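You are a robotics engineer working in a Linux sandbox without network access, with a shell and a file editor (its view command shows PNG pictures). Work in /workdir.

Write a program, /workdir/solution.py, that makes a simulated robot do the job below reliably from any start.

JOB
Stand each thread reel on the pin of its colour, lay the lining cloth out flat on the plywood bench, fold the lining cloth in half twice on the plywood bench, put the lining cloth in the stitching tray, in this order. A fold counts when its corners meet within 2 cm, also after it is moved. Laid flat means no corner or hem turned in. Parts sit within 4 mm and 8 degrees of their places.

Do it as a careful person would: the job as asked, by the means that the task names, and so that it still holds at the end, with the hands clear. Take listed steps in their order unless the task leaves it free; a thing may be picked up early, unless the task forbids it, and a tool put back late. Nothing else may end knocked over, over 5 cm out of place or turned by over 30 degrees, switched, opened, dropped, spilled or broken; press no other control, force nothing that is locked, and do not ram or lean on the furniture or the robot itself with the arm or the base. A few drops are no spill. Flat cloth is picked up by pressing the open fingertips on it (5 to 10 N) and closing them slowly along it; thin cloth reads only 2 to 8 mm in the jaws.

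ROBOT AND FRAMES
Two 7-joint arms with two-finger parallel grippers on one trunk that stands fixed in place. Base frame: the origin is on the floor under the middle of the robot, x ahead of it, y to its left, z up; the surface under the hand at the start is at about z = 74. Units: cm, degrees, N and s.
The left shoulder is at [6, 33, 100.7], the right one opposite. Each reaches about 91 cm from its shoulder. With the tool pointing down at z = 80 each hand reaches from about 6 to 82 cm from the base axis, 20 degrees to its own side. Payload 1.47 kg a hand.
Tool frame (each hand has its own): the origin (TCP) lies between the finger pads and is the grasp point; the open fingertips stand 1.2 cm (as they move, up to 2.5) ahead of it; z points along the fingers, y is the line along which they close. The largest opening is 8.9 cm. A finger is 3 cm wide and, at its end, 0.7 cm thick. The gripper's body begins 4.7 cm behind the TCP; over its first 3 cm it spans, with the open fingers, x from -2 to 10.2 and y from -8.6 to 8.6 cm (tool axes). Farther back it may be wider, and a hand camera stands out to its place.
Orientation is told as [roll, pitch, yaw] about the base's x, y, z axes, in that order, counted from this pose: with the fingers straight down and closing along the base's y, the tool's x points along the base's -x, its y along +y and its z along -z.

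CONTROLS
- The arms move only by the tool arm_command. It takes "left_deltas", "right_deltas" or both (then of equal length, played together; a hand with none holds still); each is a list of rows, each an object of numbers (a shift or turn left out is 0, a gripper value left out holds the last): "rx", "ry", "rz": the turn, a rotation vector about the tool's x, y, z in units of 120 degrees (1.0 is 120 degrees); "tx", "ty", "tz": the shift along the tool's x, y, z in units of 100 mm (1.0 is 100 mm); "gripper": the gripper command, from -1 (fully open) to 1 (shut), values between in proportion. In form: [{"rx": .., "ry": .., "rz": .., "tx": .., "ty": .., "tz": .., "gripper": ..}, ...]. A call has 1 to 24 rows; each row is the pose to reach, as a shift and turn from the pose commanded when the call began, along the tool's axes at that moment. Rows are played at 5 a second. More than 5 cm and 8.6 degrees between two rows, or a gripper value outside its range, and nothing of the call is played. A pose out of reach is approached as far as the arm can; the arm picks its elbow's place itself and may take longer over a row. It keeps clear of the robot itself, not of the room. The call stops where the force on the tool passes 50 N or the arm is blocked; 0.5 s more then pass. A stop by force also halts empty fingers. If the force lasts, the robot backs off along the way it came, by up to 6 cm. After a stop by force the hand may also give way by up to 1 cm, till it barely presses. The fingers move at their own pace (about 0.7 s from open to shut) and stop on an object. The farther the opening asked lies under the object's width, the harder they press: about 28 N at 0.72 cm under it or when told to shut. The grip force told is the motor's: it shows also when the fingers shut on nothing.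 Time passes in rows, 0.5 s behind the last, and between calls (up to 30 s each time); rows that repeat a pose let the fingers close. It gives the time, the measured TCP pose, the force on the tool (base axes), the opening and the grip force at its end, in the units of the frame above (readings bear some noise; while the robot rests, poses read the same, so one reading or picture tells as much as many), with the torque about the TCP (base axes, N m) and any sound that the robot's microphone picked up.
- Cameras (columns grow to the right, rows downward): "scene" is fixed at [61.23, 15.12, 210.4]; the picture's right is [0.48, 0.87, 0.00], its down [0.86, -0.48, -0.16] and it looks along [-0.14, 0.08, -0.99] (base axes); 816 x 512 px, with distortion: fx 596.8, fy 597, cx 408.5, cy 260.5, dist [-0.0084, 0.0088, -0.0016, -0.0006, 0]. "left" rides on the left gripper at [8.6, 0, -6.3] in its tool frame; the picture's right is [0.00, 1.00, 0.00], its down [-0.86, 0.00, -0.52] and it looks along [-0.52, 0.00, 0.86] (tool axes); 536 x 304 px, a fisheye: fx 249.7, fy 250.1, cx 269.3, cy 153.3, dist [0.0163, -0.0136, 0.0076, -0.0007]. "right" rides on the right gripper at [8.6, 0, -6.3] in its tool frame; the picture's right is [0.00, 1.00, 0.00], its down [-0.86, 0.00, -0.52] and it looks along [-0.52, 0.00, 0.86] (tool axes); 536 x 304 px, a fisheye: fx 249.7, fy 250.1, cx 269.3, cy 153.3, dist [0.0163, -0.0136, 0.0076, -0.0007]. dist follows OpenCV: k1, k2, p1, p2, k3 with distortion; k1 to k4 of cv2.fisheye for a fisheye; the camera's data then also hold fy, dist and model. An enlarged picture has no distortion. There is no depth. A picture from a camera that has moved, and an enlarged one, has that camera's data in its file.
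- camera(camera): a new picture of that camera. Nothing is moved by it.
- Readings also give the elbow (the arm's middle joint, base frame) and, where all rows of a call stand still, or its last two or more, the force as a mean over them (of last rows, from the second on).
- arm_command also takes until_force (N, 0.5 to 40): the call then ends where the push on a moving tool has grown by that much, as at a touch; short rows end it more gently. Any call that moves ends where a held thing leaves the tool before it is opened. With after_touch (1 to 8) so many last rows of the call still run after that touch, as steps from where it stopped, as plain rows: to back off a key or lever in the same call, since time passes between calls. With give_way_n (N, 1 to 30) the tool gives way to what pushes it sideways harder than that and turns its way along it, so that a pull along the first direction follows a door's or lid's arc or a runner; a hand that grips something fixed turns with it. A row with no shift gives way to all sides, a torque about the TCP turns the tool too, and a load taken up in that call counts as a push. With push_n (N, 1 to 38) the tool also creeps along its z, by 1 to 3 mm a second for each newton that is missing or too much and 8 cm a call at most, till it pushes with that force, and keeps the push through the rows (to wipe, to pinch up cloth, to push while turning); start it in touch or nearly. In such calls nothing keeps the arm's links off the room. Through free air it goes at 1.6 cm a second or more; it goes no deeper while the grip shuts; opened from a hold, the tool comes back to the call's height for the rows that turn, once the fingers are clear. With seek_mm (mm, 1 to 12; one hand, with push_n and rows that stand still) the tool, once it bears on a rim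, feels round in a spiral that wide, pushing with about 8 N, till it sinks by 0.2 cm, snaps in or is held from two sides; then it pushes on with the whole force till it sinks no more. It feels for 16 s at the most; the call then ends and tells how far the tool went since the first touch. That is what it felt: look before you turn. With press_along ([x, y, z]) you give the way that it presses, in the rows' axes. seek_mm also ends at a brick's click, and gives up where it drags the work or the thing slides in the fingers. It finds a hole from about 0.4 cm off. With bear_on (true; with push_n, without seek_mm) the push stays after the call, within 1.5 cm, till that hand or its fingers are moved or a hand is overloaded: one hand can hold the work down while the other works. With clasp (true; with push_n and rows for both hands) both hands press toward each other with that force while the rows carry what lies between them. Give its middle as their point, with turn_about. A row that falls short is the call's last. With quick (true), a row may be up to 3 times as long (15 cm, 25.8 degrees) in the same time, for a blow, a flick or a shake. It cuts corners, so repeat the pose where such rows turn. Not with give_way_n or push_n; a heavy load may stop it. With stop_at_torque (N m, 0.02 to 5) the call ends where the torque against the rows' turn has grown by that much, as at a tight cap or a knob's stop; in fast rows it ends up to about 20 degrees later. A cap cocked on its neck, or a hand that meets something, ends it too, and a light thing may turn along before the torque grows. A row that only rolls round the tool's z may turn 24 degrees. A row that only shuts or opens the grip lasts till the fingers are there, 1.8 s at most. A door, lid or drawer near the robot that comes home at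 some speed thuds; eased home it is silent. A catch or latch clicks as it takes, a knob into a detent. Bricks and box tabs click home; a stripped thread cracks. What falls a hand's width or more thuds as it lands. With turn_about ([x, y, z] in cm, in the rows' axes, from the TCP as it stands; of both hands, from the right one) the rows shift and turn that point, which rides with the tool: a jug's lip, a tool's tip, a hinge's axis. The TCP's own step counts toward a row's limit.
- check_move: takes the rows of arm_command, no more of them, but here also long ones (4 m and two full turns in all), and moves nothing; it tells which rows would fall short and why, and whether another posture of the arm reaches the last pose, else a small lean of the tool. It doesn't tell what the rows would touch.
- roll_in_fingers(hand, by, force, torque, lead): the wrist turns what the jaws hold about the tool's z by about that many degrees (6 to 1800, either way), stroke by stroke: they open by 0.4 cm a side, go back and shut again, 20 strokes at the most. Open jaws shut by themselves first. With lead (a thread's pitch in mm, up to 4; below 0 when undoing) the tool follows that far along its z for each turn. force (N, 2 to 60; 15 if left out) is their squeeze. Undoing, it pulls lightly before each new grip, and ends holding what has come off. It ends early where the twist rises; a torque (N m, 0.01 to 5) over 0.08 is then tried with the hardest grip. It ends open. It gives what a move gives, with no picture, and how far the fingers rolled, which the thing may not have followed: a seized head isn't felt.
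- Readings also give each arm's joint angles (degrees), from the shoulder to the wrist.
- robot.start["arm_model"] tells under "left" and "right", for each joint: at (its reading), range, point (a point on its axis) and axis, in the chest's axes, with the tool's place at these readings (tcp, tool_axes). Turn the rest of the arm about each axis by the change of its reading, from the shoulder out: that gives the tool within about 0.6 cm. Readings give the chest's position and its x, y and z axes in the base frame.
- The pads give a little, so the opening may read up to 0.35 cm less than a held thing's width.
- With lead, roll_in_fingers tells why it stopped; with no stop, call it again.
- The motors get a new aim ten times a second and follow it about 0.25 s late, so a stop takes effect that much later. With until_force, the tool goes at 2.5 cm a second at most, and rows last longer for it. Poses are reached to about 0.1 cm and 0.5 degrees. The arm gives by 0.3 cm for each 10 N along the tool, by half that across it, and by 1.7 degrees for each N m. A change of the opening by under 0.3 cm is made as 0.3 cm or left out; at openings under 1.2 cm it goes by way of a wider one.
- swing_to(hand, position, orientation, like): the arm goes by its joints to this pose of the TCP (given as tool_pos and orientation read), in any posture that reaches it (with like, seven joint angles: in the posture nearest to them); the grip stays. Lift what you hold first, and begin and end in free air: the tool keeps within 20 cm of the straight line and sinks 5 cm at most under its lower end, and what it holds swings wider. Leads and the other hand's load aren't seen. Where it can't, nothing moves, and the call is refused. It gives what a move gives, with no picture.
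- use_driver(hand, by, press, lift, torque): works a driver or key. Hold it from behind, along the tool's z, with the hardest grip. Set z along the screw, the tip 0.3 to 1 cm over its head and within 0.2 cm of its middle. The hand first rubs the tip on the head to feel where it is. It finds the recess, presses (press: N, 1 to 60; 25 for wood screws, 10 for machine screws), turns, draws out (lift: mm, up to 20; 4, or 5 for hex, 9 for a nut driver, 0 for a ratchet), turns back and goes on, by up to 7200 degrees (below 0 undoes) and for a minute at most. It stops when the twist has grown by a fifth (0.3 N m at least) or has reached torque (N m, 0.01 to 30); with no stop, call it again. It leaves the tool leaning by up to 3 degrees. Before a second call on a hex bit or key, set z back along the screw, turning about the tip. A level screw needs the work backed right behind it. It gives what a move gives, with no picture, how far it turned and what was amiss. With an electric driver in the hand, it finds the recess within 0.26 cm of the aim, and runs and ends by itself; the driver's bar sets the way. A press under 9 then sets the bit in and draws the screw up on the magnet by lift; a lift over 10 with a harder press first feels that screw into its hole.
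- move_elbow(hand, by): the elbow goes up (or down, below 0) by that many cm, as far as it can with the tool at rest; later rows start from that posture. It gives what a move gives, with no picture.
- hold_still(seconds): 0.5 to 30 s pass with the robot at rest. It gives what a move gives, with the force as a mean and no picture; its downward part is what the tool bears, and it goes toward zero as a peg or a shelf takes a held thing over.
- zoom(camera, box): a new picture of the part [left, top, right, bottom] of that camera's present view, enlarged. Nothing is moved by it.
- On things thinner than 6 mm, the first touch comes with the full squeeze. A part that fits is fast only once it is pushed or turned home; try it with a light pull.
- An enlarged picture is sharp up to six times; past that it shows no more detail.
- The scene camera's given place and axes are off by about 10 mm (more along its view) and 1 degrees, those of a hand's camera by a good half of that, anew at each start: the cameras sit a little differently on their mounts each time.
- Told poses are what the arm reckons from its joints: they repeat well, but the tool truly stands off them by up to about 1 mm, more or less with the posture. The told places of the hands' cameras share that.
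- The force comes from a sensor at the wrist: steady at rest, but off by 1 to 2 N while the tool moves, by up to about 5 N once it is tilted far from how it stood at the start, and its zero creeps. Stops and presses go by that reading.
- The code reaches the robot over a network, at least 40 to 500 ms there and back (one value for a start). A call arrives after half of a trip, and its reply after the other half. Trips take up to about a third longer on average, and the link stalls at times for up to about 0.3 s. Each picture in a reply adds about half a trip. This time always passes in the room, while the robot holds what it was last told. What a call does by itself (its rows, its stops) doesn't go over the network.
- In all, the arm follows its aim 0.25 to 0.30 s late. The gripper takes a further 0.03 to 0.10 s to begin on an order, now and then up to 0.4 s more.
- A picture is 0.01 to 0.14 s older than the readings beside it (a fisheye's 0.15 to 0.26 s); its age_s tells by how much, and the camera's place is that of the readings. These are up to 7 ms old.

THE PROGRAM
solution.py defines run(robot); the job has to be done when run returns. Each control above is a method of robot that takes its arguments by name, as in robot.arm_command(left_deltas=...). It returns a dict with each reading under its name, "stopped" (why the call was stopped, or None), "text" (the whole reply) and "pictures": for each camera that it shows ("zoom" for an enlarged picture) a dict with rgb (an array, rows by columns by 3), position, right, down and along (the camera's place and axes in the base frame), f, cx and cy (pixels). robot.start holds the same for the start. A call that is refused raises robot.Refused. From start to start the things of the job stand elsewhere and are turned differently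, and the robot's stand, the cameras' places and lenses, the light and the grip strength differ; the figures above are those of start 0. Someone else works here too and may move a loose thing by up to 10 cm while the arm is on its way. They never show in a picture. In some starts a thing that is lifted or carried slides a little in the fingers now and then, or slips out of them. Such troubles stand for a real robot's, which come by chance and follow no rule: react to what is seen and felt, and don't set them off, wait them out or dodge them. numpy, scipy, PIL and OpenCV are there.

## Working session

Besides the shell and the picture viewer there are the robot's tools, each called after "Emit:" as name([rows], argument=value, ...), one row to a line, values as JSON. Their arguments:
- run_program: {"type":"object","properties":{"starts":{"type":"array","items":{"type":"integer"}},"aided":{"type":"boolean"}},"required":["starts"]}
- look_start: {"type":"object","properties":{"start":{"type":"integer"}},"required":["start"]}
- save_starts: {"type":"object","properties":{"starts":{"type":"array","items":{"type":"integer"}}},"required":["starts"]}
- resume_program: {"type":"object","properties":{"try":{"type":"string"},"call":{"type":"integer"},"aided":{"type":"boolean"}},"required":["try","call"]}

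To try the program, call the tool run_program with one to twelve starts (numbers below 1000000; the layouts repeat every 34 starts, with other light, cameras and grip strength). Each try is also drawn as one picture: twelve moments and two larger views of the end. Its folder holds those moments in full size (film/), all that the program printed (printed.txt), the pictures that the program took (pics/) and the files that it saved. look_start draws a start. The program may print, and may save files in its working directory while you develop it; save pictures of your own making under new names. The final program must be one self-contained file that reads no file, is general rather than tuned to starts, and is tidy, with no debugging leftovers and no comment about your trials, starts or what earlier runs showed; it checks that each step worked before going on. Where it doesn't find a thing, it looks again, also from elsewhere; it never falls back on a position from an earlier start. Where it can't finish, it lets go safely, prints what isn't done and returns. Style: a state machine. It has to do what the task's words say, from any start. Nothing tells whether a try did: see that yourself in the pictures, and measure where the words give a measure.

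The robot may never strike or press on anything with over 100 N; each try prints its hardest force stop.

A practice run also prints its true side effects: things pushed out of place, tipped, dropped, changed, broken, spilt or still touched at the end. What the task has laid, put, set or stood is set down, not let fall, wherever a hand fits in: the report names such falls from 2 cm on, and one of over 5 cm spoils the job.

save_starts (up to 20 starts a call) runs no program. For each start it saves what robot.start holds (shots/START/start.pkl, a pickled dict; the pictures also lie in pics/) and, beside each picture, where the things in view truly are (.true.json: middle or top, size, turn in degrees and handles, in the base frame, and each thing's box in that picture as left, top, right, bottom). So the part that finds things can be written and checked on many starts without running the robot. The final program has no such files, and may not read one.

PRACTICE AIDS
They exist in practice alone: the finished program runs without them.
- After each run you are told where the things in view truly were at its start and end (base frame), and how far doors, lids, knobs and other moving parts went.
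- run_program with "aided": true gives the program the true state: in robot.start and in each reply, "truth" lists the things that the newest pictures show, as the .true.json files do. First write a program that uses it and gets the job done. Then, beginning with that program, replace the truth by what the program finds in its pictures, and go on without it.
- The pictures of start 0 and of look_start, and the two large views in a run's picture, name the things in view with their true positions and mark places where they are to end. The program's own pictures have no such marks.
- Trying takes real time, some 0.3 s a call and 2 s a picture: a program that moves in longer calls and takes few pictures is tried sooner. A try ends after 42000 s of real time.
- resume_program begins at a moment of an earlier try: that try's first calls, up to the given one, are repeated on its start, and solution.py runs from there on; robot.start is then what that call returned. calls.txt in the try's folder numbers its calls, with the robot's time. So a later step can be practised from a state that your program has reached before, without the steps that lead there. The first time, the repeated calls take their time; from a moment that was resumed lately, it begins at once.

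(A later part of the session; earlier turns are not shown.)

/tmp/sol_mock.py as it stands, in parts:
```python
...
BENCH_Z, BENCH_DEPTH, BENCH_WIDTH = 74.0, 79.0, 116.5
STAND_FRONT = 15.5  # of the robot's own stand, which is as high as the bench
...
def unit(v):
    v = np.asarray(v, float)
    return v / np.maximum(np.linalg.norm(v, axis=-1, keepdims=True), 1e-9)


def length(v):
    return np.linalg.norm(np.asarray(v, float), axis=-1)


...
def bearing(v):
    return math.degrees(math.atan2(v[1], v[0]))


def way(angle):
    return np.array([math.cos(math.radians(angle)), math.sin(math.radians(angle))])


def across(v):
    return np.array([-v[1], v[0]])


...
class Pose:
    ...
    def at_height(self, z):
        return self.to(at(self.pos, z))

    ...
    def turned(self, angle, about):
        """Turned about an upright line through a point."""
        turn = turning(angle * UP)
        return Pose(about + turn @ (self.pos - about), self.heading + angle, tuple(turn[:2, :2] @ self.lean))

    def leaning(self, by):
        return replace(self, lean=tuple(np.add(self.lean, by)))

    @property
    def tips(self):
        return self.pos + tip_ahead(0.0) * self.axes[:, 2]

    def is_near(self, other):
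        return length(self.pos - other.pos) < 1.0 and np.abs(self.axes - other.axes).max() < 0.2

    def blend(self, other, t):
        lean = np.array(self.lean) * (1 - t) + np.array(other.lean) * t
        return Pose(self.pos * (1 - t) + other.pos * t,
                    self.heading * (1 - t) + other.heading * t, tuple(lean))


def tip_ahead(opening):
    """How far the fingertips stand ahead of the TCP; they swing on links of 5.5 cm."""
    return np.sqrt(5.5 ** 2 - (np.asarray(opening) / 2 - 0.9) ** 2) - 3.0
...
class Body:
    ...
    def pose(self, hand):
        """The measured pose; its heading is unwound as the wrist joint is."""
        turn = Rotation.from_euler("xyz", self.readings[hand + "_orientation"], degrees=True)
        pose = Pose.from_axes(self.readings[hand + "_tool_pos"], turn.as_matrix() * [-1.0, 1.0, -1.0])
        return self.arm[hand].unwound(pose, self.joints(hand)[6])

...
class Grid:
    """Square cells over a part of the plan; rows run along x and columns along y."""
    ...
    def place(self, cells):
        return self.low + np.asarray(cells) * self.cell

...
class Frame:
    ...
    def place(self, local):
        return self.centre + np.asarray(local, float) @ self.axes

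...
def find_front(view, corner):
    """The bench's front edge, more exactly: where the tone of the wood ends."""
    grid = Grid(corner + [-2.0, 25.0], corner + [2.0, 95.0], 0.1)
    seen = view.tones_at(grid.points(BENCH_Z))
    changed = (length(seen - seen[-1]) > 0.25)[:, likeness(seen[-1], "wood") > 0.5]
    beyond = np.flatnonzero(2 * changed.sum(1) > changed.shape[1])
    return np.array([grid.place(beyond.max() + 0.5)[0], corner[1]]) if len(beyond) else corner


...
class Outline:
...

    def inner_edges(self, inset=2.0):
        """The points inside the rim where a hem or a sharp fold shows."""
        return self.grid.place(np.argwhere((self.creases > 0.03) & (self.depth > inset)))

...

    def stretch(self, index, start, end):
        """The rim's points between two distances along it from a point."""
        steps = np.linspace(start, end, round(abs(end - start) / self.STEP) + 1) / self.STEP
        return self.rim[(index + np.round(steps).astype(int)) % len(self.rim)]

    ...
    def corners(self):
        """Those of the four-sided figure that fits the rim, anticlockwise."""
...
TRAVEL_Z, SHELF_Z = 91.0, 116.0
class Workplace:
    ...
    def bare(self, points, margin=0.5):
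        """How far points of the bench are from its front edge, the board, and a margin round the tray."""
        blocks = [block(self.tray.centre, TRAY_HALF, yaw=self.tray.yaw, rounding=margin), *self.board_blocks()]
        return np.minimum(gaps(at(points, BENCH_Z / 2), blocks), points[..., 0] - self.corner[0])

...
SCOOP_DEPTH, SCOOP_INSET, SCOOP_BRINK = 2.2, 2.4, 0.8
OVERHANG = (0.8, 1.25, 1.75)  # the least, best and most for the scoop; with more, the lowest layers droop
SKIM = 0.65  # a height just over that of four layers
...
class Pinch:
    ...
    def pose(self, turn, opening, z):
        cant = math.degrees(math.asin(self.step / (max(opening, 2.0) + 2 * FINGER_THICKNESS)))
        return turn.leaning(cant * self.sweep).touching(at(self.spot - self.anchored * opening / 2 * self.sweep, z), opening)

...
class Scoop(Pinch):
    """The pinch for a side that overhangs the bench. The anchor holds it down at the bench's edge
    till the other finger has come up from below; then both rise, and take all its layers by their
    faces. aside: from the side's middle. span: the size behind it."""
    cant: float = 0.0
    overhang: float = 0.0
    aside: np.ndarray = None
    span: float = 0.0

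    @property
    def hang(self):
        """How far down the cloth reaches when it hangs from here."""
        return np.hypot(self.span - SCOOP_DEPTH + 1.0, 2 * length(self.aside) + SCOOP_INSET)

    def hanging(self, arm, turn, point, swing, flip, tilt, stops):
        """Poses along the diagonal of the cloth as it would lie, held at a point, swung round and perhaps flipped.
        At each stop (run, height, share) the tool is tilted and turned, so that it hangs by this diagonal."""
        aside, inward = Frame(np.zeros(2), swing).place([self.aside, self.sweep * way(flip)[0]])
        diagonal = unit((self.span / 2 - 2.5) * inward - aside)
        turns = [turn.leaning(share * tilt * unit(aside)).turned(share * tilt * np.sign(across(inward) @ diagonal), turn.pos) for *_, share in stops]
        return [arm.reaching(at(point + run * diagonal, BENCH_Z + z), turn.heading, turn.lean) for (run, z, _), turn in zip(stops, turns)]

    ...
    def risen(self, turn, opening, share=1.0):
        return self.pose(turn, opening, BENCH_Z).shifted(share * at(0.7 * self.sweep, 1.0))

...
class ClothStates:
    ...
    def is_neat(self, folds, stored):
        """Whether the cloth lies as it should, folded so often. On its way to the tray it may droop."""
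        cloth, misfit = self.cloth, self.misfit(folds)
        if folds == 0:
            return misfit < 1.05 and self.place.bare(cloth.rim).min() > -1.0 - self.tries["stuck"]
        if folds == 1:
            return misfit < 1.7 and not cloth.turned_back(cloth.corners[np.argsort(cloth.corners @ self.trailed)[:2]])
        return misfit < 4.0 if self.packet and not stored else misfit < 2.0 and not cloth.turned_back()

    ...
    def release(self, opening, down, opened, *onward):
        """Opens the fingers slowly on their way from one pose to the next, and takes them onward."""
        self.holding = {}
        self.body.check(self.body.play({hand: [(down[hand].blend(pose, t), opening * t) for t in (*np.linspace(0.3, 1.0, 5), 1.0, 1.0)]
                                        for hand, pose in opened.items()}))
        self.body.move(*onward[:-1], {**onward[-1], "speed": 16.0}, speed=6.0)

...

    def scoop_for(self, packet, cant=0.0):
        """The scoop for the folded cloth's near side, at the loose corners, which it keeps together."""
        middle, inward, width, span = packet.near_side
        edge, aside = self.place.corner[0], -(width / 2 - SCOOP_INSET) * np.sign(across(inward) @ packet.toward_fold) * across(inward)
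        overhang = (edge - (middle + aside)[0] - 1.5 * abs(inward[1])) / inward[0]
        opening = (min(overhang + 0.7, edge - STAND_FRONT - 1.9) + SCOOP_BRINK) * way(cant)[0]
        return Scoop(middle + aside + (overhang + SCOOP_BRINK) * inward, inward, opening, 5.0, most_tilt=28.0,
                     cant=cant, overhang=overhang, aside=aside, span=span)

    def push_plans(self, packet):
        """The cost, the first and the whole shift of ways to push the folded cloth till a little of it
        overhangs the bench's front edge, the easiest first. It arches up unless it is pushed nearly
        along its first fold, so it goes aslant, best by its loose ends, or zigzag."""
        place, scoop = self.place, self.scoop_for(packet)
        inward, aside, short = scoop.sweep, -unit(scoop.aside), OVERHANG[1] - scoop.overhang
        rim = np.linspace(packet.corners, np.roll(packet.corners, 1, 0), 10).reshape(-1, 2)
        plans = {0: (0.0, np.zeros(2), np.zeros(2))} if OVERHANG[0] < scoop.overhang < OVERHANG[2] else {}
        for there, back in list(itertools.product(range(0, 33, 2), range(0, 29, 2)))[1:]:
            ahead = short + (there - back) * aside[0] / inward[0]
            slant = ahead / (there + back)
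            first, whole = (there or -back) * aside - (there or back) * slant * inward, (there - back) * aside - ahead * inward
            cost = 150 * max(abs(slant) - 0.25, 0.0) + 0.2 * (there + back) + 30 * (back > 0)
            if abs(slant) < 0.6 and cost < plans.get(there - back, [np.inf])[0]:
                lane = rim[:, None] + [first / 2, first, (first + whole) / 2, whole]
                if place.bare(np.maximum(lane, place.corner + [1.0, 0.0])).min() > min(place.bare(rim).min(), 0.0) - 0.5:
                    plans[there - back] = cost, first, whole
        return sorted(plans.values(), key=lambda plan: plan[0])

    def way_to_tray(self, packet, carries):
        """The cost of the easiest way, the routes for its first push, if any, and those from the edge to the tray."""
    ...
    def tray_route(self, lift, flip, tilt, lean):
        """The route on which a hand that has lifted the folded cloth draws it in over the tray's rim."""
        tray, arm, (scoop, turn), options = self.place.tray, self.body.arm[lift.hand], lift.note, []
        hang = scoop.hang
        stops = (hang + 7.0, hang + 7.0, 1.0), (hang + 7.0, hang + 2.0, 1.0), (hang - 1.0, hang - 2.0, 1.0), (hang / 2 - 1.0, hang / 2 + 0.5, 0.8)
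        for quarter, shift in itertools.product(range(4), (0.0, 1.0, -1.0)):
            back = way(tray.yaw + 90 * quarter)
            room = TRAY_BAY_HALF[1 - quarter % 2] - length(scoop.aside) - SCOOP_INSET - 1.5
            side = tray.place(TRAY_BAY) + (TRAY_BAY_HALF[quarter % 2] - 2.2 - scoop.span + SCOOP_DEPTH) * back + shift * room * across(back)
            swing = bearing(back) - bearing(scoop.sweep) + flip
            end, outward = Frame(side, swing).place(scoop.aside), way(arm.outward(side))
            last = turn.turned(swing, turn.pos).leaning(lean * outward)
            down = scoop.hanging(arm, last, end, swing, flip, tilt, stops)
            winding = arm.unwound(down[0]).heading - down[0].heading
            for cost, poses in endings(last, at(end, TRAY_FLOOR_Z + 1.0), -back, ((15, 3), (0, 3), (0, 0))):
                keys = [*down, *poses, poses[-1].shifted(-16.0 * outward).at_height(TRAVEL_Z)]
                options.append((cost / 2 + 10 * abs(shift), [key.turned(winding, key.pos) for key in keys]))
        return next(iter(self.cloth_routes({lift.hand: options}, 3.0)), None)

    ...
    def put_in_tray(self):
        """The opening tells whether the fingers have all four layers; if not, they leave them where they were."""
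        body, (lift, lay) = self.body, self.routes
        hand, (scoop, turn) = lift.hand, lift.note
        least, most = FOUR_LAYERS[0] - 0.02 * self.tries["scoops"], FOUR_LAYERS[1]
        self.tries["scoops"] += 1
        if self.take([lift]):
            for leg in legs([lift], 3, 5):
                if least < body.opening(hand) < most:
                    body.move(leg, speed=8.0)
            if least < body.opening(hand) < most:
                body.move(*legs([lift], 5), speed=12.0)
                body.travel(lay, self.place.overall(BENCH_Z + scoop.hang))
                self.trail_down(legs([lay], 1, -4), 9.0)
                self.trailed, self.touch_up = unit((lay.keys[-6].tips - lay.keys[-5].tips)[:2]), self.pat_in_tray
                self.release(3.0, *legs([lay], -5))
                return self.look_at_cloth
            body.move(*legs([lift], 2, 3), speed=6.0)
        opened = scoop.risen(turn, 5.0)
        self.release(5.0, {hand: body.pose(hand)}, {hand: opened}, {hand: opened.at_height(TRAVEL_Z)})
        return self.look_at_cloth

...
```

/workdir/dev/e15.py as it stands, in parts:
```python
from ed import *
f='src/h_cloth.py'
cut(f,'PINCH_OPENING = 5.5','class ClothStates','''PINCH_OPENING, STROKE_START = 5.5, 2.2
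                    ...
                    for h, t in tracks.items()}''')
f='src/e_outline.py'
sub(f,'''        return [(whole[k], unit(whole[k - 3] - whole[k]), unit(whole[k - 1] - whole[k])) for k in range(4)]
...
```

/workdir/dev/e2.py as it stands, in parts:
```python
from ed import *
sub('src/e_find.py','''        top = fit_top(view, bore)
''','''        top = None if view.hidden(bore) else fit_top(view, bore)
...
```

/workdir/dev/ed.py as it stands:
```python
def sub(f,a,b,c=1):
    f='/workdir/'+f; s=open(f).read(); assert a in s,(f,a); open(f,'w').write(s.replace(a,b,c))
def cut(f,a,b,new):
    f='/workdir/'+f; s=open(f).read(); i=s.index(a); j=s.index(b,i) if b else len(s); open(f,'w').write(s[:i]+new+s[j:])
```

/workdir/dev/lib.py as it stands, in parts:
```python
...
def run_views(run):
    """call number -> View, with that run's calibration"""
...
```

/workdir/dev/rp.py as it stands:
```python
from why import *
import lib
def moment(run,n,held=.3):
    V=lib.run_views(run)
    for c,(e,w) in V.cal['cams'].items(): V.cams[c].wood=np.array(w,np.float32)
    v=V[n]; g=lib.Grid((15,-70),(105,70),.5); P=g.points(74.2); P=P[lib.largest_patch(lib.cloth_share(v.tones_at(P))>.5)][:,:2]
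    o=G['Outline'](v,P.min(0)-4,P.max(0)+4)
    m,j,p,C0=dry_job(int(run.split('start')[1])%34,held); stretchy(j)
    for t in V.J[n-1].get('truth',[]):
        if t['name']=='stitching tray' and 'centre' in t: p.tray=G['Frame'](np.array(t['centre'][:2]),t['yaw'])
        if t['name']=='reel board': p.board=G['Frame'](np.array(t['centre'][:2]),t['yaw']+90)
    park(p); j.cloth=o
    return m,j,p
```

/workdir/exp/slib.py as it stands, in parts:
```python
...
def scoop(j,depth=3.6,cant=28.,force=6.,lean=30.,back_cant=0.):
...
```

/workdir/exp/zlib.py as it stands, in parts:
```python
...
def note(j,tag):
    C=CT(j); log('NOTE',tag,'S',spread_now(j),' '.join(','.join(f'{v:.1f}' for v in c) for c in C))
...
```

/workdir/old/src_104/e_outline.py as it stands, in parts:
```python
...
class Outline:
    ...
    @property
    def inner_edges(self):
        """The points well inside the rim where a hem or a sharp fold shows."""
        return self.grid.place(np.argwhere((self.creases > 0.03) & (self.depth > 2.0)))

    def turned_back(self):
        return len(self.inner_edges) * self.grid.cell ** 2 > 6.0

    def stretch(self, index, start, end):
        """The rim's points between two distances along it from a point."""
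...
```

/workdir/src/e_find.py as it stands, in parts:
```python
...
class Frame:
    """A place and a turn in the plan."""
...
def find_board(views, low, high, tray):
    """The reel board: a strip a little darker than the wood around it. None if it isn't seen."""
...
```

View /workdir/tmp/a.png

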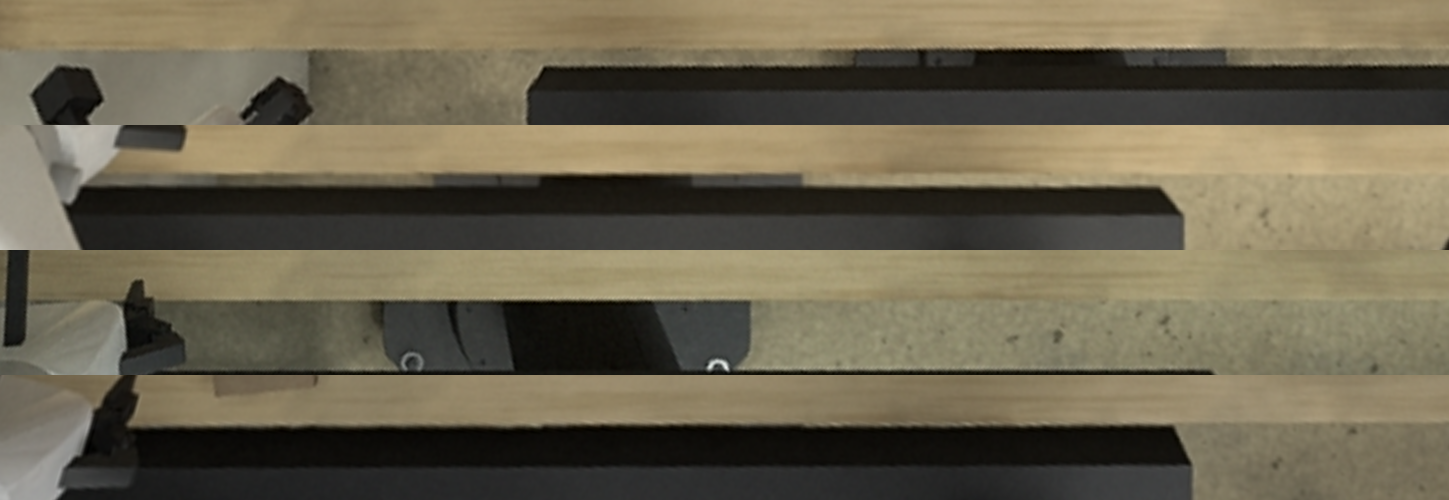

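```bash
cd /workdir/dev; cat > /tmp/e1.py <<'E'
from ed import *
f='src/h_cloth.py'
sub('src/e_find.py','''    """The bench's front edge, more exactly: where the tone of the wood ends."""
    grid = Grid(corner + [-2.0, 25.0], corner + [2.0, 95.0], 0.1)''','''    """The bench's front edge, more exactly: where the tone of the wood ends against the robot's dark foot."""
    grid = Grid((corner[0] - 2.0, -10.0), (corner[0] + 2.0, 16.0), 0.1)''')
# scoop
sub(f,'''    faces. aside: from the side's middle. span: the size behind it."""
    cant: float = 0.0
    overhang: float = 0.0
''','''    faces. inward: square to the side. aside: from its middle. span: the size behind it."""
    cant: float = 0.0
    overhang: float = 0.0
    widest: float = 0.0
    inward: np.ndarray = None
''')
sub(f,"place([self.aside, self.sweep * way(flip)[0]])","place([self.aside, self.inward * way(flip)[0]])")
sub(f,"swing = bearing(back) - bearing(scoop.sweep) + flip","swing = bearing(back) - bearing(scoop.inward) + flip")
cut(f,'    def scoop_for(self','    def push_plans','''    @property
    def gap(self):
        """The room for a finger between the bench and the robot's stand, which the arms shun."""
        return self.place.corner[0] - STAND_FRONT - 2.47

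    def scoop_for(self, packet, cant=0.0):
        """The scoop for the folded cloth's near side, at the loose corners, which it keeps together."""
        middle, inward, width, span = packet.near_side
        aside = -(width / 2 - SCOOP_INSET) * np.sign(across(inward) @ packet.toward_fold) * across(inward)
        overhang, cant = self.place.corner[0] - (middle + aside)[0], cant if self.gap > 2.0 else min(cant, 23.0)
        opening, widest = (np.minimum(overhang + np.array([0.7 + 1.5 * abs(inward[1]), 3.0]), self.gap) + SCOOP_BRINK) * way(cant)[0]
        return Scoop(middle + aside + [overhang + SCOOP_BRINK, 0.0], way(0.0), opening, 5.0, most_tilt=28.0,
                     cant=cant, overhang=overhang, widest=widest, inward=inward, aside=aside, span=span)

''')
sub(f,'''        inward, aside, short = scoop.sweep, -unit(scoop.aside), OVERHANG[1] - scoop.overhang
''','''        least, best, most = OVERHANGS[int(self.gap < 2.0)]
        inward, aside, short = scoop.inward, -unit(scoop.aside), (best - scoop.overhang) / scoop.inward[0]
''')
sub(f,"if OVERHANG[0] < scoop.overhang < OVERHANG[2] else","if least < scoop.overhang < most else")
sub(f,"OVERHANG = (0.8, 1.25, 1.75)  # the least, best and most for the scoop; with more, the lowest layers droop","OVERHANGS = (0.8, 1.25, 1.75), (0.65, 1.0, 1.35)  # the least, best and most for the scoop, over a wide and a narrow gap")
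sub(f,'''        opened = scoop.risen(turn, 5.0)
        self.release(5.0, {hand: body.pose(hand)}, {hand: opened}, {hand: opened.at_height(TRAVEL_Z)})''','''        opened, out = (scoop.pose(turn, scoop.widest, BENCH_Z + z) for z in (0.9, 5.0))
        self.release(scoop.widest, *({hand: pose} for pose in (body.pose(hand), opened, out, out.at_height(TRAVEL_Z))))''')
# gates
sub(f,'''            return misfit < 1.05 and self.place.bare(cloth.rim).min() > -1.0 - self.tries["stuck"]
        if folds == 1:
            return misfit < 1.7 and not cloth.turned_back(cloth.corners[np.argsort(cloth.corners @ self.trailed)[:2]])
        return misfit < 4.0 if self.packet and not stored else misfit < 2.0 and not cloth.turned_back()''','''            stuck = min(self.tries["stuck"], 4)
            return cloth.bluntness < 1.05 and misfit < 1.2 + 0.12 * stuck and self.place.bare(cloth.rim).min() > -1.0 - stuck
        return misfit < 4.0 if self.packet and not stored else misfit < 2.0 and not cloth.turned_back()''')
sub(f,'''"""Whether the cloth lies as it should, folded so often. On its way to the tray it may droop."""''','''"""Whether the cloth lies as it should, folded so often. A wavy hem passes where more lifts
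        don't help, a blunt corner never. On its way to the tray the cloth may droop."""''')
o='src/e_outline.py'
cut(o,'    def inner_edges','    def stretch','''    def inner_edges(self):
        """The points inside the rim where a hem or a sharp fold shows."""
        return self.grid.place(np.argwhere((self.creases > 0.03) & (self.depth > 2.0)))

    def turned_back(self):
        return len(self.inner_edges()) * self.grid.cell ** 2 > 6.0

''')
cut(o,'''    @property
    def unevenness''',None,'''    @property
    def bluntness(self):
        """How far the rim stays from a corner of its figure at the most."""
        return length(self.rim[:, None] - self.corners).min(0).max()

    @property
    def unevenness(self):
        """How far the rim and its figure are apart at the most."""
        figure = self.corners.astype(np.float32)
        return max(self.bluntness, *(abs(cv2.pointPolygonTest(figure, tuple(point), True)) for point in self.rim[::2]))
''')
E
PYTHONPATH=. python /tmp/e1.py; cat > ff.py <<'E'
from lib import *
for r in sorted(glob.glob('/workdir/runs/110_start*')+glob.glob('/workdir/runs/104_start*')):
    V=run_views(r.split('/')[-1])
    for c,(e,w) in V.cal['cams'].items(): V.cams[c].wood=np.array(w,np.float32)
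    n=[k for k in V.ns if V.J[k]['args']['camera']=='scene'][0]; v=V[n]; c=np.array(V.cal['corner']); E=19.5 if c[0]<22 else 24.5
    print(r.split('start')[-1],f'{find_front(v,np.array([E+.5,c[1]]))[0]:.2f}',end=' | ')
E
python ff.py
cat > k3.py <<'E'
from rp import *
m,j,p=moment(sys.argv[1],int(sys.argv[2])); j.toward_fold=np.array([0,float(sys.argv[3])]); t0=time.time()
print(j.cloth.corners,p.corner,p.tray,p.board)
pk=G['Packet'](j.cloth.corners,j.toward_fold)
print([(round(c),f.round(1).tolist(),w.round(1).tolist()) for c,f,w in j.push_plans(pk)])
pr=j.push_routes; j.push_routes=lambda pk,s:(r:=pr(pk,s),print('push',s,bool(r),f'{time.time()-t0:.0f}',flush=True))[0]
tr=j.tray_route; j.tray_route=lambda l,*c:(r:=tr(l,*c),print('  tray',l.hand,round(l.note[1].heading),np.round(l.note[1].lean),c,bool(r),flush=True))[0]
rt=j.routes_to_tray; j.routes_to_tray=lambda s,c,k:(r:=rt(s,c,k),print(' scoop',s.spot,s.cant,c[0],bool(r),f'{time.time()-t0:.0f}',flush=True))[0]
j.way_to_tray(pk,G['CARRIES'])
E
cd ..; ./build.sh exp/dbg.py; cp solution.py /tmp/sol_mock.py; cd dev; export SOL=/tmp/sol_mock.py
nohup sh -c "python k3.py 110_start10 424 -1 > /tmp/o1 2>&1; python k3.py 110_start10 436 -1 > /tmp/o4 2>&1; python k3.py 110_start4 227 -1 >/tmp/o2 2>&1" >/dev/null 2>&1 &
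nohup python k3.py 110_start7 255 -1 > /tmp/o3 2>&1 &
sleep 25; head -c 3500 /tmp/o1; echo; head -c 2500 /tmp/o3
```

```text
1 19.55 | 11 19.45 | 13 24.55 | 15 19.55 | 20 24.65 | 25 19.35 | 26 24.45 | 3 19.35 | 30 19.55 | 32 24.75 | 5 19.65 | 8 24.45 | 0 19.65 | 10 19.45 | 14 24.45 | 18 24.65 | 2 24.45 | 21 24.45 | 23 19.55 | 27 24.65 | 29 19.55 | 33 24.55 | 4 24.65 | 7 19.65 | [[16.9  -5.25]
 [36.05 -5.36]
 [36.82 15.76]
 [17.9  16.52]] [ 20.   -57.55] Frame(centre=array([ 53.4, -29. ]), yaw=-71.0) Frame(centre=array([40.7, 43.2]), yaw=-10.0)
[(1, [1.0, -6.1], [1.0, -6.1]), (2, [1.0, -8.1], [1.0, -8.1]), (2, [1.0, -10.1], [1.0, -10.1]), (2, [1.0, -12.1], [1.0, -12.1]), (3, [1.0, -14.1], [1.0, -14.1]), (3, [1.0, -16.1], [1.0, -16.1]), (6, [1.0, -4.0], [1.0, -4.0]), (31, [1.0, 4.0], [1.0, 4.0]), (31, [0.4, -2.0], [1.0, -0.0]), (31, [0.2, -2.0], [1.0, 2.0]), (31, [1.0, 6.0], [1.0, 6.0]), (31, [0.5, -4.0], [1.0, -2.0]), (32, [1.0, 8.0], [1.0, 8.0]), (32, [1.0, 10.0], [1.0, 10.0]), (32, [1.0, 12.0], [1.0, 12.0]), (33, [1.0, 14.0], [1.0, 14.0]), (33, [1.0, 16.0], [1.0, 16.0]), (34, [1.0, 18.0], [1.0, 18.0]), (34, [1.0, 20.0], [1.0, 20.0]), (34, [1.0, 22.0], [1.0, 22.0]), (35, [1.0, 24.0], [1.0, 24.0]), (35, [1.0, 26.0], [1.0, 26.0])]
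push [ 1.01 -6.35] True 0
  tray left -90 [ 0. -0.] (0, 45, 0) False
  tray left -90 [ 0. -0.] (0, 30, 0) False
  tray left -90 [ 0. -0.] (0, 30, 20) True
 scoop [20.8   7.91] 30.0 (0, 45, 0) True 1

[[20.13  6.32]
 [38.75  6.51]
 [39.19 28.  ]
 [20.54 28.39]] [ 20.   -67.55] Frame(centre=array([ 50.9, -32. ]), yaw=-96.0) Frame(centre=array([39.7, 31.9]), yaw=-4.0)
[(2, [-1.7, -8.0], [-1.7, -8.0]), (2, [-1.7, -10.0], [-1.7, -10.0]), (2, [-1.7, -12.0], [-1.7, -12.0]), (3, [-1.7, -14.0], [-1.7, -14.0]), (3, [-1.7, -16.0], [-1.7, -16.0]), (4, [-1.7, -18.0], [-1.7, -18.0]), (4, [-1.7, -20.0], [-1.7, -20.0]), (4, [-1.7, -22.0], [-1.7, -22.0]), (4, [-1.7, -6.0], [-1.7, -6.0]), (26, [-1.7, -4.0], [-1.7, -4.0]), (32, [-0.9, -4.0], [-1.7, 0.0]), (32, [-1.1, -6.0], [-1.7, -2.0])]
push [-1.81 -8.26] False 0
push [ -1.79 -10.26] False 0
push [ -1.78 -12.27] False 1
push [ -1.78 -14.27] False 1
push [ -1.77 -16.27] False 1
push [ -1.77 -18.27] False 1
push [ -1.77 -20.27] False 2
push [ -1.76 -22.27] False 2
push [-1.83 -6.26] False 2
push [-1.86 -4.24] False 2
push [-1.01 -4.28] False 2
push [-1.19 -6.27] False 3
```

```bash
cd /workdir; python dev/f2s.py 104 | cut -c1-200; python dev/f2s.py 110 | cut -c1-200; head -c 1500 /tmp/o2; cat dev/f2s.py
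```

```text
104 26 #274 r in -91 o 5.9 lean  0. -0.   W 0.23 depth [3.9 4.3] z [0.1 0.1] Fz 11 Fu 2.4 cop 1.1 side -0.7 moved [2.5 2.2]
104  3 #346 l in -91 o 5.9 lean -16.   0. W 0.29 depth [4.2 3.9] z [0.1 0.3] Fz 24 Fu 0.3 cop -0.5 side 0.7 moved [2.  2.2]
104 20 #156 l in -91 o 5.9 lean  0. -0.   W 0.29 depth [3.9 4.2] z [0.1 0.6] Fz 18 Fu -0.7 cop -0.1 side 0.4 moved [2.4 2.1]
104 13 #117 l in  90 o 5.9 lean -7. -0.   W 0.35 depth [4.3 3.9] z [0.1 0.8] Fz 14 Fu 2.2 cop 0.5 side -1.4 moved [3.  2.1]
104 26 #288 l in  90 o 5.9 lean -7. -0.   W 0.35 depth [4.5 4. ] z [0.1 0.2] Fz 15 Fu 2.8 cop 1.2 side -1.0 moved [2.7 2.4]
104  8 #187 l in -91 o 5.9 lean -7.  0.   W 0.39 depth [4.1 3.9] z [0.4 0.5] Fz 20 Fu -1.8 cop -0.9 side 1.5 moved [1.7 1.8]
104 25 #106 r in -92 o 5.9 lean -16.   1. W 0.4  depth [3.3 4.5] z [0.1 0.1] Fz 14 Fu 2.7 cop 0.9 side 0.8 moved [1.3 1.6]
104 25 #293 l in  91 o 5.9 lean -16.  -0. W 0.4  depth [4.6 4.1] z [0.1 0.7] Fz 15 Fu 3.6 cop 1.4 side -0.9 moved [1.9 1.7]
104 30 #151 l in -90 o 5.9 lean -16.   0. W 0.4  depth [4.7 4.2] z [0.1 0.7] Fz 19 Fu -1.5 cop -1.3 side 0.6 moved [1.4 1.4]
104 11 #210 l in -91 o 5.9 lean -16.   0. W 0.41 depth [4.  2.3] z [0.1 0.2] Fz 23 Fu 0.0 cop -0.5 side 1.1 moved [1.5 1.2]
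104 32 #128 l in -91 o 5.1 lean -16.   0. W 0.41 depth [4.5 4.3] z [0.1 0.2] Fz 18 Fu 1.4 cop 0.1 side 0.7 moved [1.5 1.6]
104 13 #238 l in  91 o 5.9 lean -7. -0.   W 0.44 depth [3.9 4.5] z [0.6 0.6] Fz 15 Fu 2.6 cop 1.9 side -1.3 moved [1.6 1.4]
104  1 #125 r in -91 o 5.9 lean -7.  0.   W 0.55 depth [4.3 3.7] z [0.1 0.2] Fz 12 Fu 2.8 cop 1.3 side 1.6 moved [1.6 1.2]
110  4 #433 l in  90 o 5.9 lean -7. -0.   W 0.19 depth [4.3 4. ] z [0.2 0.3] Fz 16 Fu 1.6 cop 0.3 side -1.0 moved [3.4 3. ]
110 10 #115 l in  91 o 5.9 lean -16.  -0. W 0.19 depth [3.6 4.2] z [0.1 0.6] Fz 15 Fu 3.8 cop 1.8 side -0.5 moved [1.6 2.2]
110  0 #330 l in  90 o 5.9 lean  0. -0.   W 0.23 depth [4.1 4.1] z [0.1 1.1] Fz 18 Fu 0.4 cop 0.3 side -0.6 moved [3.3 2.6]
110 21 #315 l in -91 o 5.9 lean -7.  0.   W 0.24 depth [4.1 4.1] z [0.1 0.2] Fz 20 Fu -1.1 cop 0.1 side 1.4 moved [4.4 2.4]
110 27 #300 l in  92 o 5.9 lean -7. -0.   W 0.32 depth [3.6 4.4] z [0.1 0.1] Fz 14 Fu 2.5 cop 1.0 side -1.0 moved [3.5 1.9]
110  4 #203 l in  90 o 5.9 lean -7. -0.   W 0.38 depth [3.7 4.7] z [0.4 0.4] Fz 14 Fu 2.1 cop 0.4 side -0.9 moved [1.5 1.5]
110  7 #478 l in -92 o 5.9 lean -16.   1. W 0.38 depth [4.4 3.6] z [0.1 0.1] Fz 19 Fu -2.3 cop -1.2 side 1.0 moved [1.6 1.5]
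110 33 #308 l in -91 o 5.9 lean -7.  0.   W 0.38 depth [4.3 4.1] z [0.1 0.2] Fz 21 Fu 0.7 cop -0.3 side 1.3 moved [1.6 1.5]
110 10 #387 l in  92 o 5.9 lean -16.  -1. W 0.4  depth [4.5 3.9] z [0.1 0.1] Fz 15 Fu 3.3 cop 0.7 side -0.9 moved [1.6 1.6]
110 21 #339 l in  90 o 5.9 lean -7.  0.   W 0.44 depth [4.5 4.2] z [0.1 0.5] Fz 14 Fu 2.6 cop 1.3 side -1.0 moved [1.8 1.7]
110  7 #238 r in  90 o 5.9 lean 0. 0.     W 0.45 depth [4.7 4.6] z [0.1 0.2] Fz 2 Fu -0.6 cop 8.6 side -3.4 moved [1.2 1.3]
110 29 #124 r in -92 o 5.9 lean -7.  0.   W 0.52 depth [3.8 4.6] z [0.1 0.1] Fz 12 Fu 3.5 cop 1.2 side 0.9 moved [1.7 1.9]
110 18 #242 r in -90 o 5.9 lean -7.  0.   W 0.53 depth [4.4 3.6] z [0.1 0.2] Fz 12 Fu 3.2 cop 1.2 side 1.7 moved [1.5 1.6]
110 29 #503 r in -92 o 5.9 lean -7.  0.   W 0.6  depth [4.6 3.9] z [0.1 0.6] Fz 12 Fu 3.4 cop 1.4 side 1.0 moved [1.8 1.4]
[[24.28 38.24]
 [24.65 19.39]
 [46.71 20.13]
 [46.75 38.71]] [ 25.   -52.55] Frame(centre=array([ 66.6, -16.8]), yaw=-94.0) Frame(centre=array([46.5, 45. ]), yaw=3.0)
[(1, [-0.6, -4.0], [-0.6, -4.0]), (1, [-0.6, -6.0], [-0.6, -6.0]), (2, [-0.6, -8.0], [-0.6, -8.0]), (2, [-0.6, -10.0], [-0.6, -10.0]), (2, [-0.6, -12.0], [-0.6, -12.0]), (3, [-0.6, -14.0], [-0.6, -14.0]), (3, [-0.6, -16.0], [-0.6, -16.0]), (4, [-0.6, -18.0], [-0.6, -18.0]), (4, [-0.6, -20.0], [-0.6, -20.0]), (4, [-0.6, -22.0], [-0.6, -22.0]), (5, [-0.6, -24.0], [-0.6, -24.0]), (5, [-0.6, -26.0], [-0.6, -26.0]), (6, [-0.6, -28.0], [-0.6, -28.0]), (6, [-0.6, -30.0], [-0.6, -30.0]), (6, [-0.6, -32.0], [-0.6, -32.0]), (9, [-0.6, -2.0], [-0.6, -2.0]), (31, [-0.2, -2.0], [-0.6, -0.0]), (31, [-0.1, -2.0], [-0.6, 2.0])]
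push [-0.62 -4.31] True 0
 scoop [25.8  31.76] 30.0 (0, 45, 0) False 0
push [-0.6  -6.31] True 0
 scoop [25.8  29.76] 30.0 (0, 45, 0) False 0
push [-0.6  -8.31] True 0
 scoop [25.8  27.76] 30.0 (0, 45, 0) False 1
push [ -0.59 -10.31] True 1
 scoop [25.8  25.76] 30.0 (0, 45, 0) False 1
push [ -0.59 -12.31] True 1
 scoop [25.8  23.76] 30.0 (0, 45, 0) False 1
push [ -0.59 -14.31] True 1
 scoop [25.8  21.76] 30.0 (0, 45, 0) False 1
push [ -0.59 -16.31] True 1
  tray left -90 [-0. 28.] (0, 45, 0) True
 scoop [25.8  19.76] 30.0 (0, 45, 0) True 1
import sys,re,glob,json,numpy as np
np.set_printoptions(precision=1,suppress=True)
out=[]
for d in sorted(sum([glob.glob(f'/workdir/runs/{r}_start*') for r in sys.argv[1:]],[])):
    L=open(d+'/log.txt').read().split('\n'); C=None; st=''; J=None
    for i,l in enumerate(L):
        if l.startswith('  LOOK'):
            m=re.search(r'#(\d+) area (\d+) .*uneven (\S+) folds (\S+) stuck \d+ (.*)',l); t=eval(m[5]); C=t and np.array(t[1]); n=m[1]
        if l.startswith('STATE'): st=l.split()[1]
        if l.startswith('  PINCH') and st=='fold_again' and C is not None:
            J=J or {(r:=json.loads(x))['n']:r for x in open(d+'/joints.jsonl')}
            m=re.search(r'PINCH (\w+) spot \[\s*(\S+)\s+(\S+)\s*\] in (\S+) .*open (\S+) F (\S+) h(\S+) lean \[(.*)\] -> w (\S+)',l); h=m[1]
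            s=np.array([float(m[2]),float(m[3])]); a=np.radians(float(m[4])); u=np.array([np.cos(a),np.sin(a),0]); v=np.array([-u[1],u[0],0])
            k=np.argsort(np.linalg.norm(C[:,:2]-s,axis=1))[:2]; k=k[np.argsort(C[k,2])]
            N=[int(re.search(r'#(\d+)',x)[1]) for x in L[i-14:i] if 'arm_c' in x]; n0=[q for q in N if 'until_force' in J[q]['args']][-1]
            F=np.subtract(J[N[-2]][h+'_ft_force'],J[n0][h+'_ft_force']); T=100*np.subtract(J[N[-2]][h+'_wrist_torque'],J[n0][h+'_wrist_torque']); rz=74-J[N[-2]][h+'_tool_pos'][2]
            r=np.array([(rz*F[0]-T[1])/F[2],(T[0]+rz*F[1])/F[2],0])
            C2=np.array([list(map(float,p.split(','))) for p in L[i-1].split()[1:5]])
            out.append((float(m[9]),f"{d.split('/')[-1][:3]} {d.split('start')[-1]:>2} #{n} {h[0]} in {m[4]:>3} o {m[5][:3]} lean {m[8]:9} W {m[9]:4} depth {(s-C[k,:2])@u[:2]} z {C[k,2]-74} Fz {F[2]:.0f} Fu {F@u:.1f} cop {r@u:.1f} side {r@v:.1f} moved {np.linalg.norm(C2[k,:2]-C[k,:2],axis=1)}"))
for o in sorted(out): print(o[1])
```

```bash
cd /workdir/dev; grep PLACE ../runs/110_start4/log.txt | cut -c1-420; sed -n 84,96p ../src/e_find.py; cat > fb.py <<'E'
from lib import *
for r,lo,hi in (('110_start4',180,250),('110_start7',230,260)):
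    V=run_views(r)
    for c,(e,w) in V.cal['cams'].items(): V.cams[c].wood=np.array(w,np.float32)
    c=np.array(V.cal['corner']); t=V.cal['tray']
    for n in V.ns:
        if lo<n<hi and V.J[n]['control']=='camera':
            T=[(t['centre'],t['yaw']) for t in V.J[n]['truth'] if t['name']=='reel board']
            print(r,n,find_board([V[n]],c,c+[79,116.5],Frame(np.array(t[:2]),t[2])),T,V.cal['board'])
E
python fb.py
```

```text
PLACE [ 24.55 -52.  ] Frame(centre=array([ 66.71, -16.83]), yaw=np.float64(266.1173146904834)) Frame(centre=array([47., 45.]), yaw=np.float64(3.0)) {'black': array([42.54, 25.71, 79.59]), 'blue': array([37.78, 42.62, 80.49]), 'pink': array([46.53, 45.02, 80.5 ]), 'yellow': array([52.69, 45.38, 80.5 ]), 'white': array([55.83, 31.95, 79.61])}
PLACE [ 24.55 -52.  ] Frame(centre=array([ 66.71, -16.83]), yaw=np.float64(266.1173146904834)) Frame(centre=array([47., 45.]), yaw=np.float64(3.0)) {'blue': array([37.8 , 42.62, 80.5 ]), 'yellow': array([53.01, 45.27, 80.5 ]), 'black': array([51.92, 55.02, 79.6 ]), 'white': array([57.79, 54.96, 79.6 ]), 'pink': array([46.45, 45.03, 80.5 ])}
        frame = Frame(np.zeros(2), yaw)
        inside = np.clip(0.5 + (BOARD_HALF - np.abs(frame.local(cells))).min(-1) / grid.cell, 0, 1)
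        rims = np.gradient(-inside)
        score = sum(cv2.filter2D(s, -1, r) for s, r in zip(slopes, rims)) / np.hypot(*rims).sum()
        if score.max() > best:
            best, found = score.max(), Frame(grid.place(np.unravel_index(score.argmax(), score.shape)), yaw)
    return found


PINS = np.array([[(k - 2) * PIN_SPACING, PIN_ROW] for k in range(len(COLOURS))])


def find_tray(view, low, high, seated=(), yaws=range(0, 360, 2)):
110_start4 186 Frame(centre=array([47.05, 45.5 ]), yaw=np.float64(6.0)) [([46.5, 45.0, 74.4], -87.0)] [47.0, 45.0, 3.0]
110_start4 202 Frame(centre=array([47.05, 45.5 ]), yaw=np.float64(6.0)) [([46.5, 45.0, 74.4], -87.0)] [47.0, 45.0, 3.0]
110_start4 215 Frame(centre=array([47.05, 45.5 ]), yaw=np.float64(6.0)) [([46.5, 45.0, 74.4], -87.0)] [47.0, 45.0, 3.0]
110_start4 224 Frame(centre=array([47.05, 45.5 ]), yaw=np.float64(6.0)) [([46.5, 45.0, 74.4], -87.0)] [47.0, 45.0, 3.0]
110_start4 226 Frame(centre=array([47.05, 45.5 ]), yaw=np.float64(6.0)) [([46.5, 45.0, 74.4], -87.0)] [47.0, 45.0, 3.0]
110_start4 245 Frame(centre=array([47.05, 45.5 ]), yaw=np.float64(6.0)) [([46.5, 45.0, 74.4], -87.0)] [47.0, 45.0, 3.0]
110_start7 237 Frame(centre=array([40.45, 33.  ]), yaw=np.float64(174.0)) [([39.7, 31.9, 74.4], -94.0)] [40.5, 32.0, 177.0]
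110_start7 252 Frame(centre=array([40.45, 33.  ]), yaw=np.float64(174.0)) [([39.7, 31.9, 74.4], -94.0)] [40.5, 32.0, 177.0]
110_start7 254 Frame(centre=array([40.45, 33.  ]), yaw=np.float64(174.0)) [([39.7, 31.9, 74.4], -94.0)] [40.5, 32.0, 177.0]
```

```bash
cd /workdir; for d in runs/110_start* runs/104_start*; do awk -v d=${d##*/} '/^STATE/{if($2=="fold_once"){on=1;s=d}else if($2!="look_at_cloth")on=0} on&&/PINCH/{sub(/in .*F 10.0/,"");sub(/PINCH/,"");sub(/spot/,"");s=s $0} on&&/MISFIT/{print s, "m",$3; on=0}' $d/log.txt; done | tr -s ' ' | cut -c1-170
```

```text
110_start0 right [47.19 27.79] h87 lean [ 1. 16.] -> w 0.19 left [48.66 60.63] h-93 lean [-0. -0.] -> w 0.19 m 0.70
110_start10 right [51.82 -4.17] h-89 lean [ 0. -0.] -> w 0.25 left [51.37 28.66] h91 lean [ 0. -7.] -> w 0.19 m 1.43
110_start10 right [51.35 -3.31] h-90 lean [ 0. -0.] -> w 0.25 left [51.2 30.08] h-90 lean [ 0. -16.] -> w 0.25 m 1.53
110_start10 right [41.51 -7.26] h-90 lean [ 0. -0.] -> w 0.19 left [41.24 31.94] h90 lean [-0. 7.] -> w 0.19 m 1.31
110_start18 right [49.44 -8.28] h-91 lean [-0. -0.] -> w 0.2 left [49.9 24.9] h89 lean [0. 7.] -> w 0.2 m 0.82
110_start21 right [50.06 -0.5 ] h-85 lean [ 0. -0.] -> w 0.2 left [46.56 38.25] h95 lean [-1. 7.] -> w 0.2 m 0.82
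110_start23 right [ 46.26 -10.6 ] h-86 lean [-1. 16.] -> w 0.2 left [43.93 22.22] h-86 lean [ 0. -7.] -> w 0.2 m 1.16
110_start23 right [ 45.38 -12.15] h-89 lean [-0. 16.] -> w 0.23 left [44.52 20.96] h-89 lean [ 0. -16.] -> w 0.2 m 1.55
110_start27 right [49.83 -5.26] h-90 lean [ 0. -0.] -> w 0.19 left [49.56 27.64] h90 lean [-0. 7.] -> w 0.19 m 1.13
110_start29 right [44.86 -5.4 ] h-90 lean [ 0. -7.] -> w 0.21 left [44.77 27.64] h-90 lean [ 0. -7.] -> w 0.21 m 0.92
110_start29 right [45.23 -4.46] h-89 lean [ 0. -7.] -> w 0.21 left [44.49 28.31] h-89 lean [ 0. -7.] -> w 0.6 m 1.20
110_start29 right [44.6 -4.35] h-90 lean [ 0. -7.] -> w 0.21 left [44.34 28.77] h-90 lean [ 0. -7.] -> w 0.21 m 0.83
110_start33 right [46.53 -0.23] h-90 lean [-0. -0.] -> w 0.21 left [46.61 38.86] h90 lean [0. 7.] -> w 0.21 m 0.55
110_start4 right [49.73 1.5 ] h-90 lean [-0. -0.] -> w 0.19 left [49.79 34.53] h90 lean [0. 7.] -> w 0.19 m 0.36
110_start4 right [52.13 3.45] h-86 lean [ 0. -0.] -> w 0.19 left [49.58 36.52] h94 lean [-1. 7.] -> w 0.26 m 0.52
110_start7 right [ 41.44 -14.62] h-91 lean [-0. -7.] -> w 0.24 left [42.15 24. ] h-91 lean [-0. -0.] -> w 0.24 m 0.48
110_start7 right [ 41.42 -13.55] h-91 lean [-0. -0.] -> w 0.0 left [42.06 25.18] h-91 lean [-0. -0.] -> w 0.21 m 13.53
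110_start7 right [ 44.61 -10.69] h-97 lean [-0. -0.] -> w 0.21 left [48.44 22.03] h-97 lean [-1. -7.] -> w 0.21 m 0.81
104_start1 right [49.46 -2.39] h-96 lean [-1. -7.] -> w 0.18 left [52.97 29.95] h84 lean [0. 0.] -> w 0.18 m 0.75
104_start11 right [44.63 2.05] h-90 lean [ 0. -0.] -> w 0.19 left [44.55 35.21] h90 lean [-0. 7.] -> w 0.19 m 0.86
104_start13 right [51.14 -1.61] h-87 lean [ 0. -0.] -> w 0.2 left [49.56 31.04] h93 lean [-0. 0.] -> w 0.2 m 0.39
104_start13 right [49.99 -2.95] h-95 lean [-0. -0.] -> w 0.2 left [52.68 29.96] h85 lean [0. 0.] -> w 0.2 m 0.92
104_start15 right [ 43.79 -15.71] h-88 lean [ 0. -0.] -> w 0.2 left [42.12 22.99] h-88 lean [ 0. -7.] -> w 0.2 m 1.42
104_start15 right [ 45.09 -11.56] h-89 lean [ 0. -0.] -> w 0.2 left [44.8 21.54] h-89 lean [ 0. -28.] -> w 0.16 m 1.47
104_start20 right [47.77 -9.91] h-94 lean [-0. -0.] -> w 0.21 left [50.37 29. ] h86 lean [0. 7.] -> w 0.21 m 0.92
104_start25 right [ 50.74 -12.78] h-90 lean [ 0. -0.] -> w 0.22 left [50.63 20.02] h90 lean [ 0. -7.] -> w 0.22 m 1.23
104_start25 right [ 43.9 -14.78] h87 lean [ 1. 16.] -> w 0.22 left [45.41 18.41] h87 lean [-0. -7.] -> w 0.22 m 1.00
104_start26 right [48.68 2. ] h-93 lean [-0. -7.] -> w 0.2 left [50.64 35.3 ] h87 lean [0. 7.] -> w 0.2 m 1.61
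104_start26 right [50.61 -0.68] h-87 lean [ 0. -0.] -> w 0.2 left [48.78 32.72] h93 lean [-0. 7.] -> w 0.2 m 0.93
104_start3 right [44.91 -1.18] h-89 lean [ 0. -0.] -> w 0.2 left [44.4 32.02] h91 lean [-0. 7.] -> w 0.2 m 1.54
104_start3 right [42.02 -4.95] h-90 lean [ 0. -0.] -> w 0.2 left [41.96 34.51] h90 lean [-0. 28.] -> w 0.2 m 1.03
104_start30 right [46.6 3.52] h-85 lean [ 0. -0.] -> w 0.2 left [43.77 36.44] h95 lean [-1. 7.] -> w 0.2 m 0.51
104_start32 right [52.31 12.97] h-86 lean [ 0. -0.] -> w 0.18 left [50.17 45.81] h-86 lean [ 0. -0.] -> w 0.18 m 0.43
104_start5 right [49.47 -0.8 ] h-82 lean [-2. 16.] -> w 0.19 left [45. 32.14] h98 lean [-4. 28.] -> w 0.19 m 1.51
104_start8 right [50.21 -6.87] h-90 lean [ 0. -7.] -> w 0.24 left [49.93 26.34] h90 lean [-0. 7.] -> w 0.24 m 0.63
```

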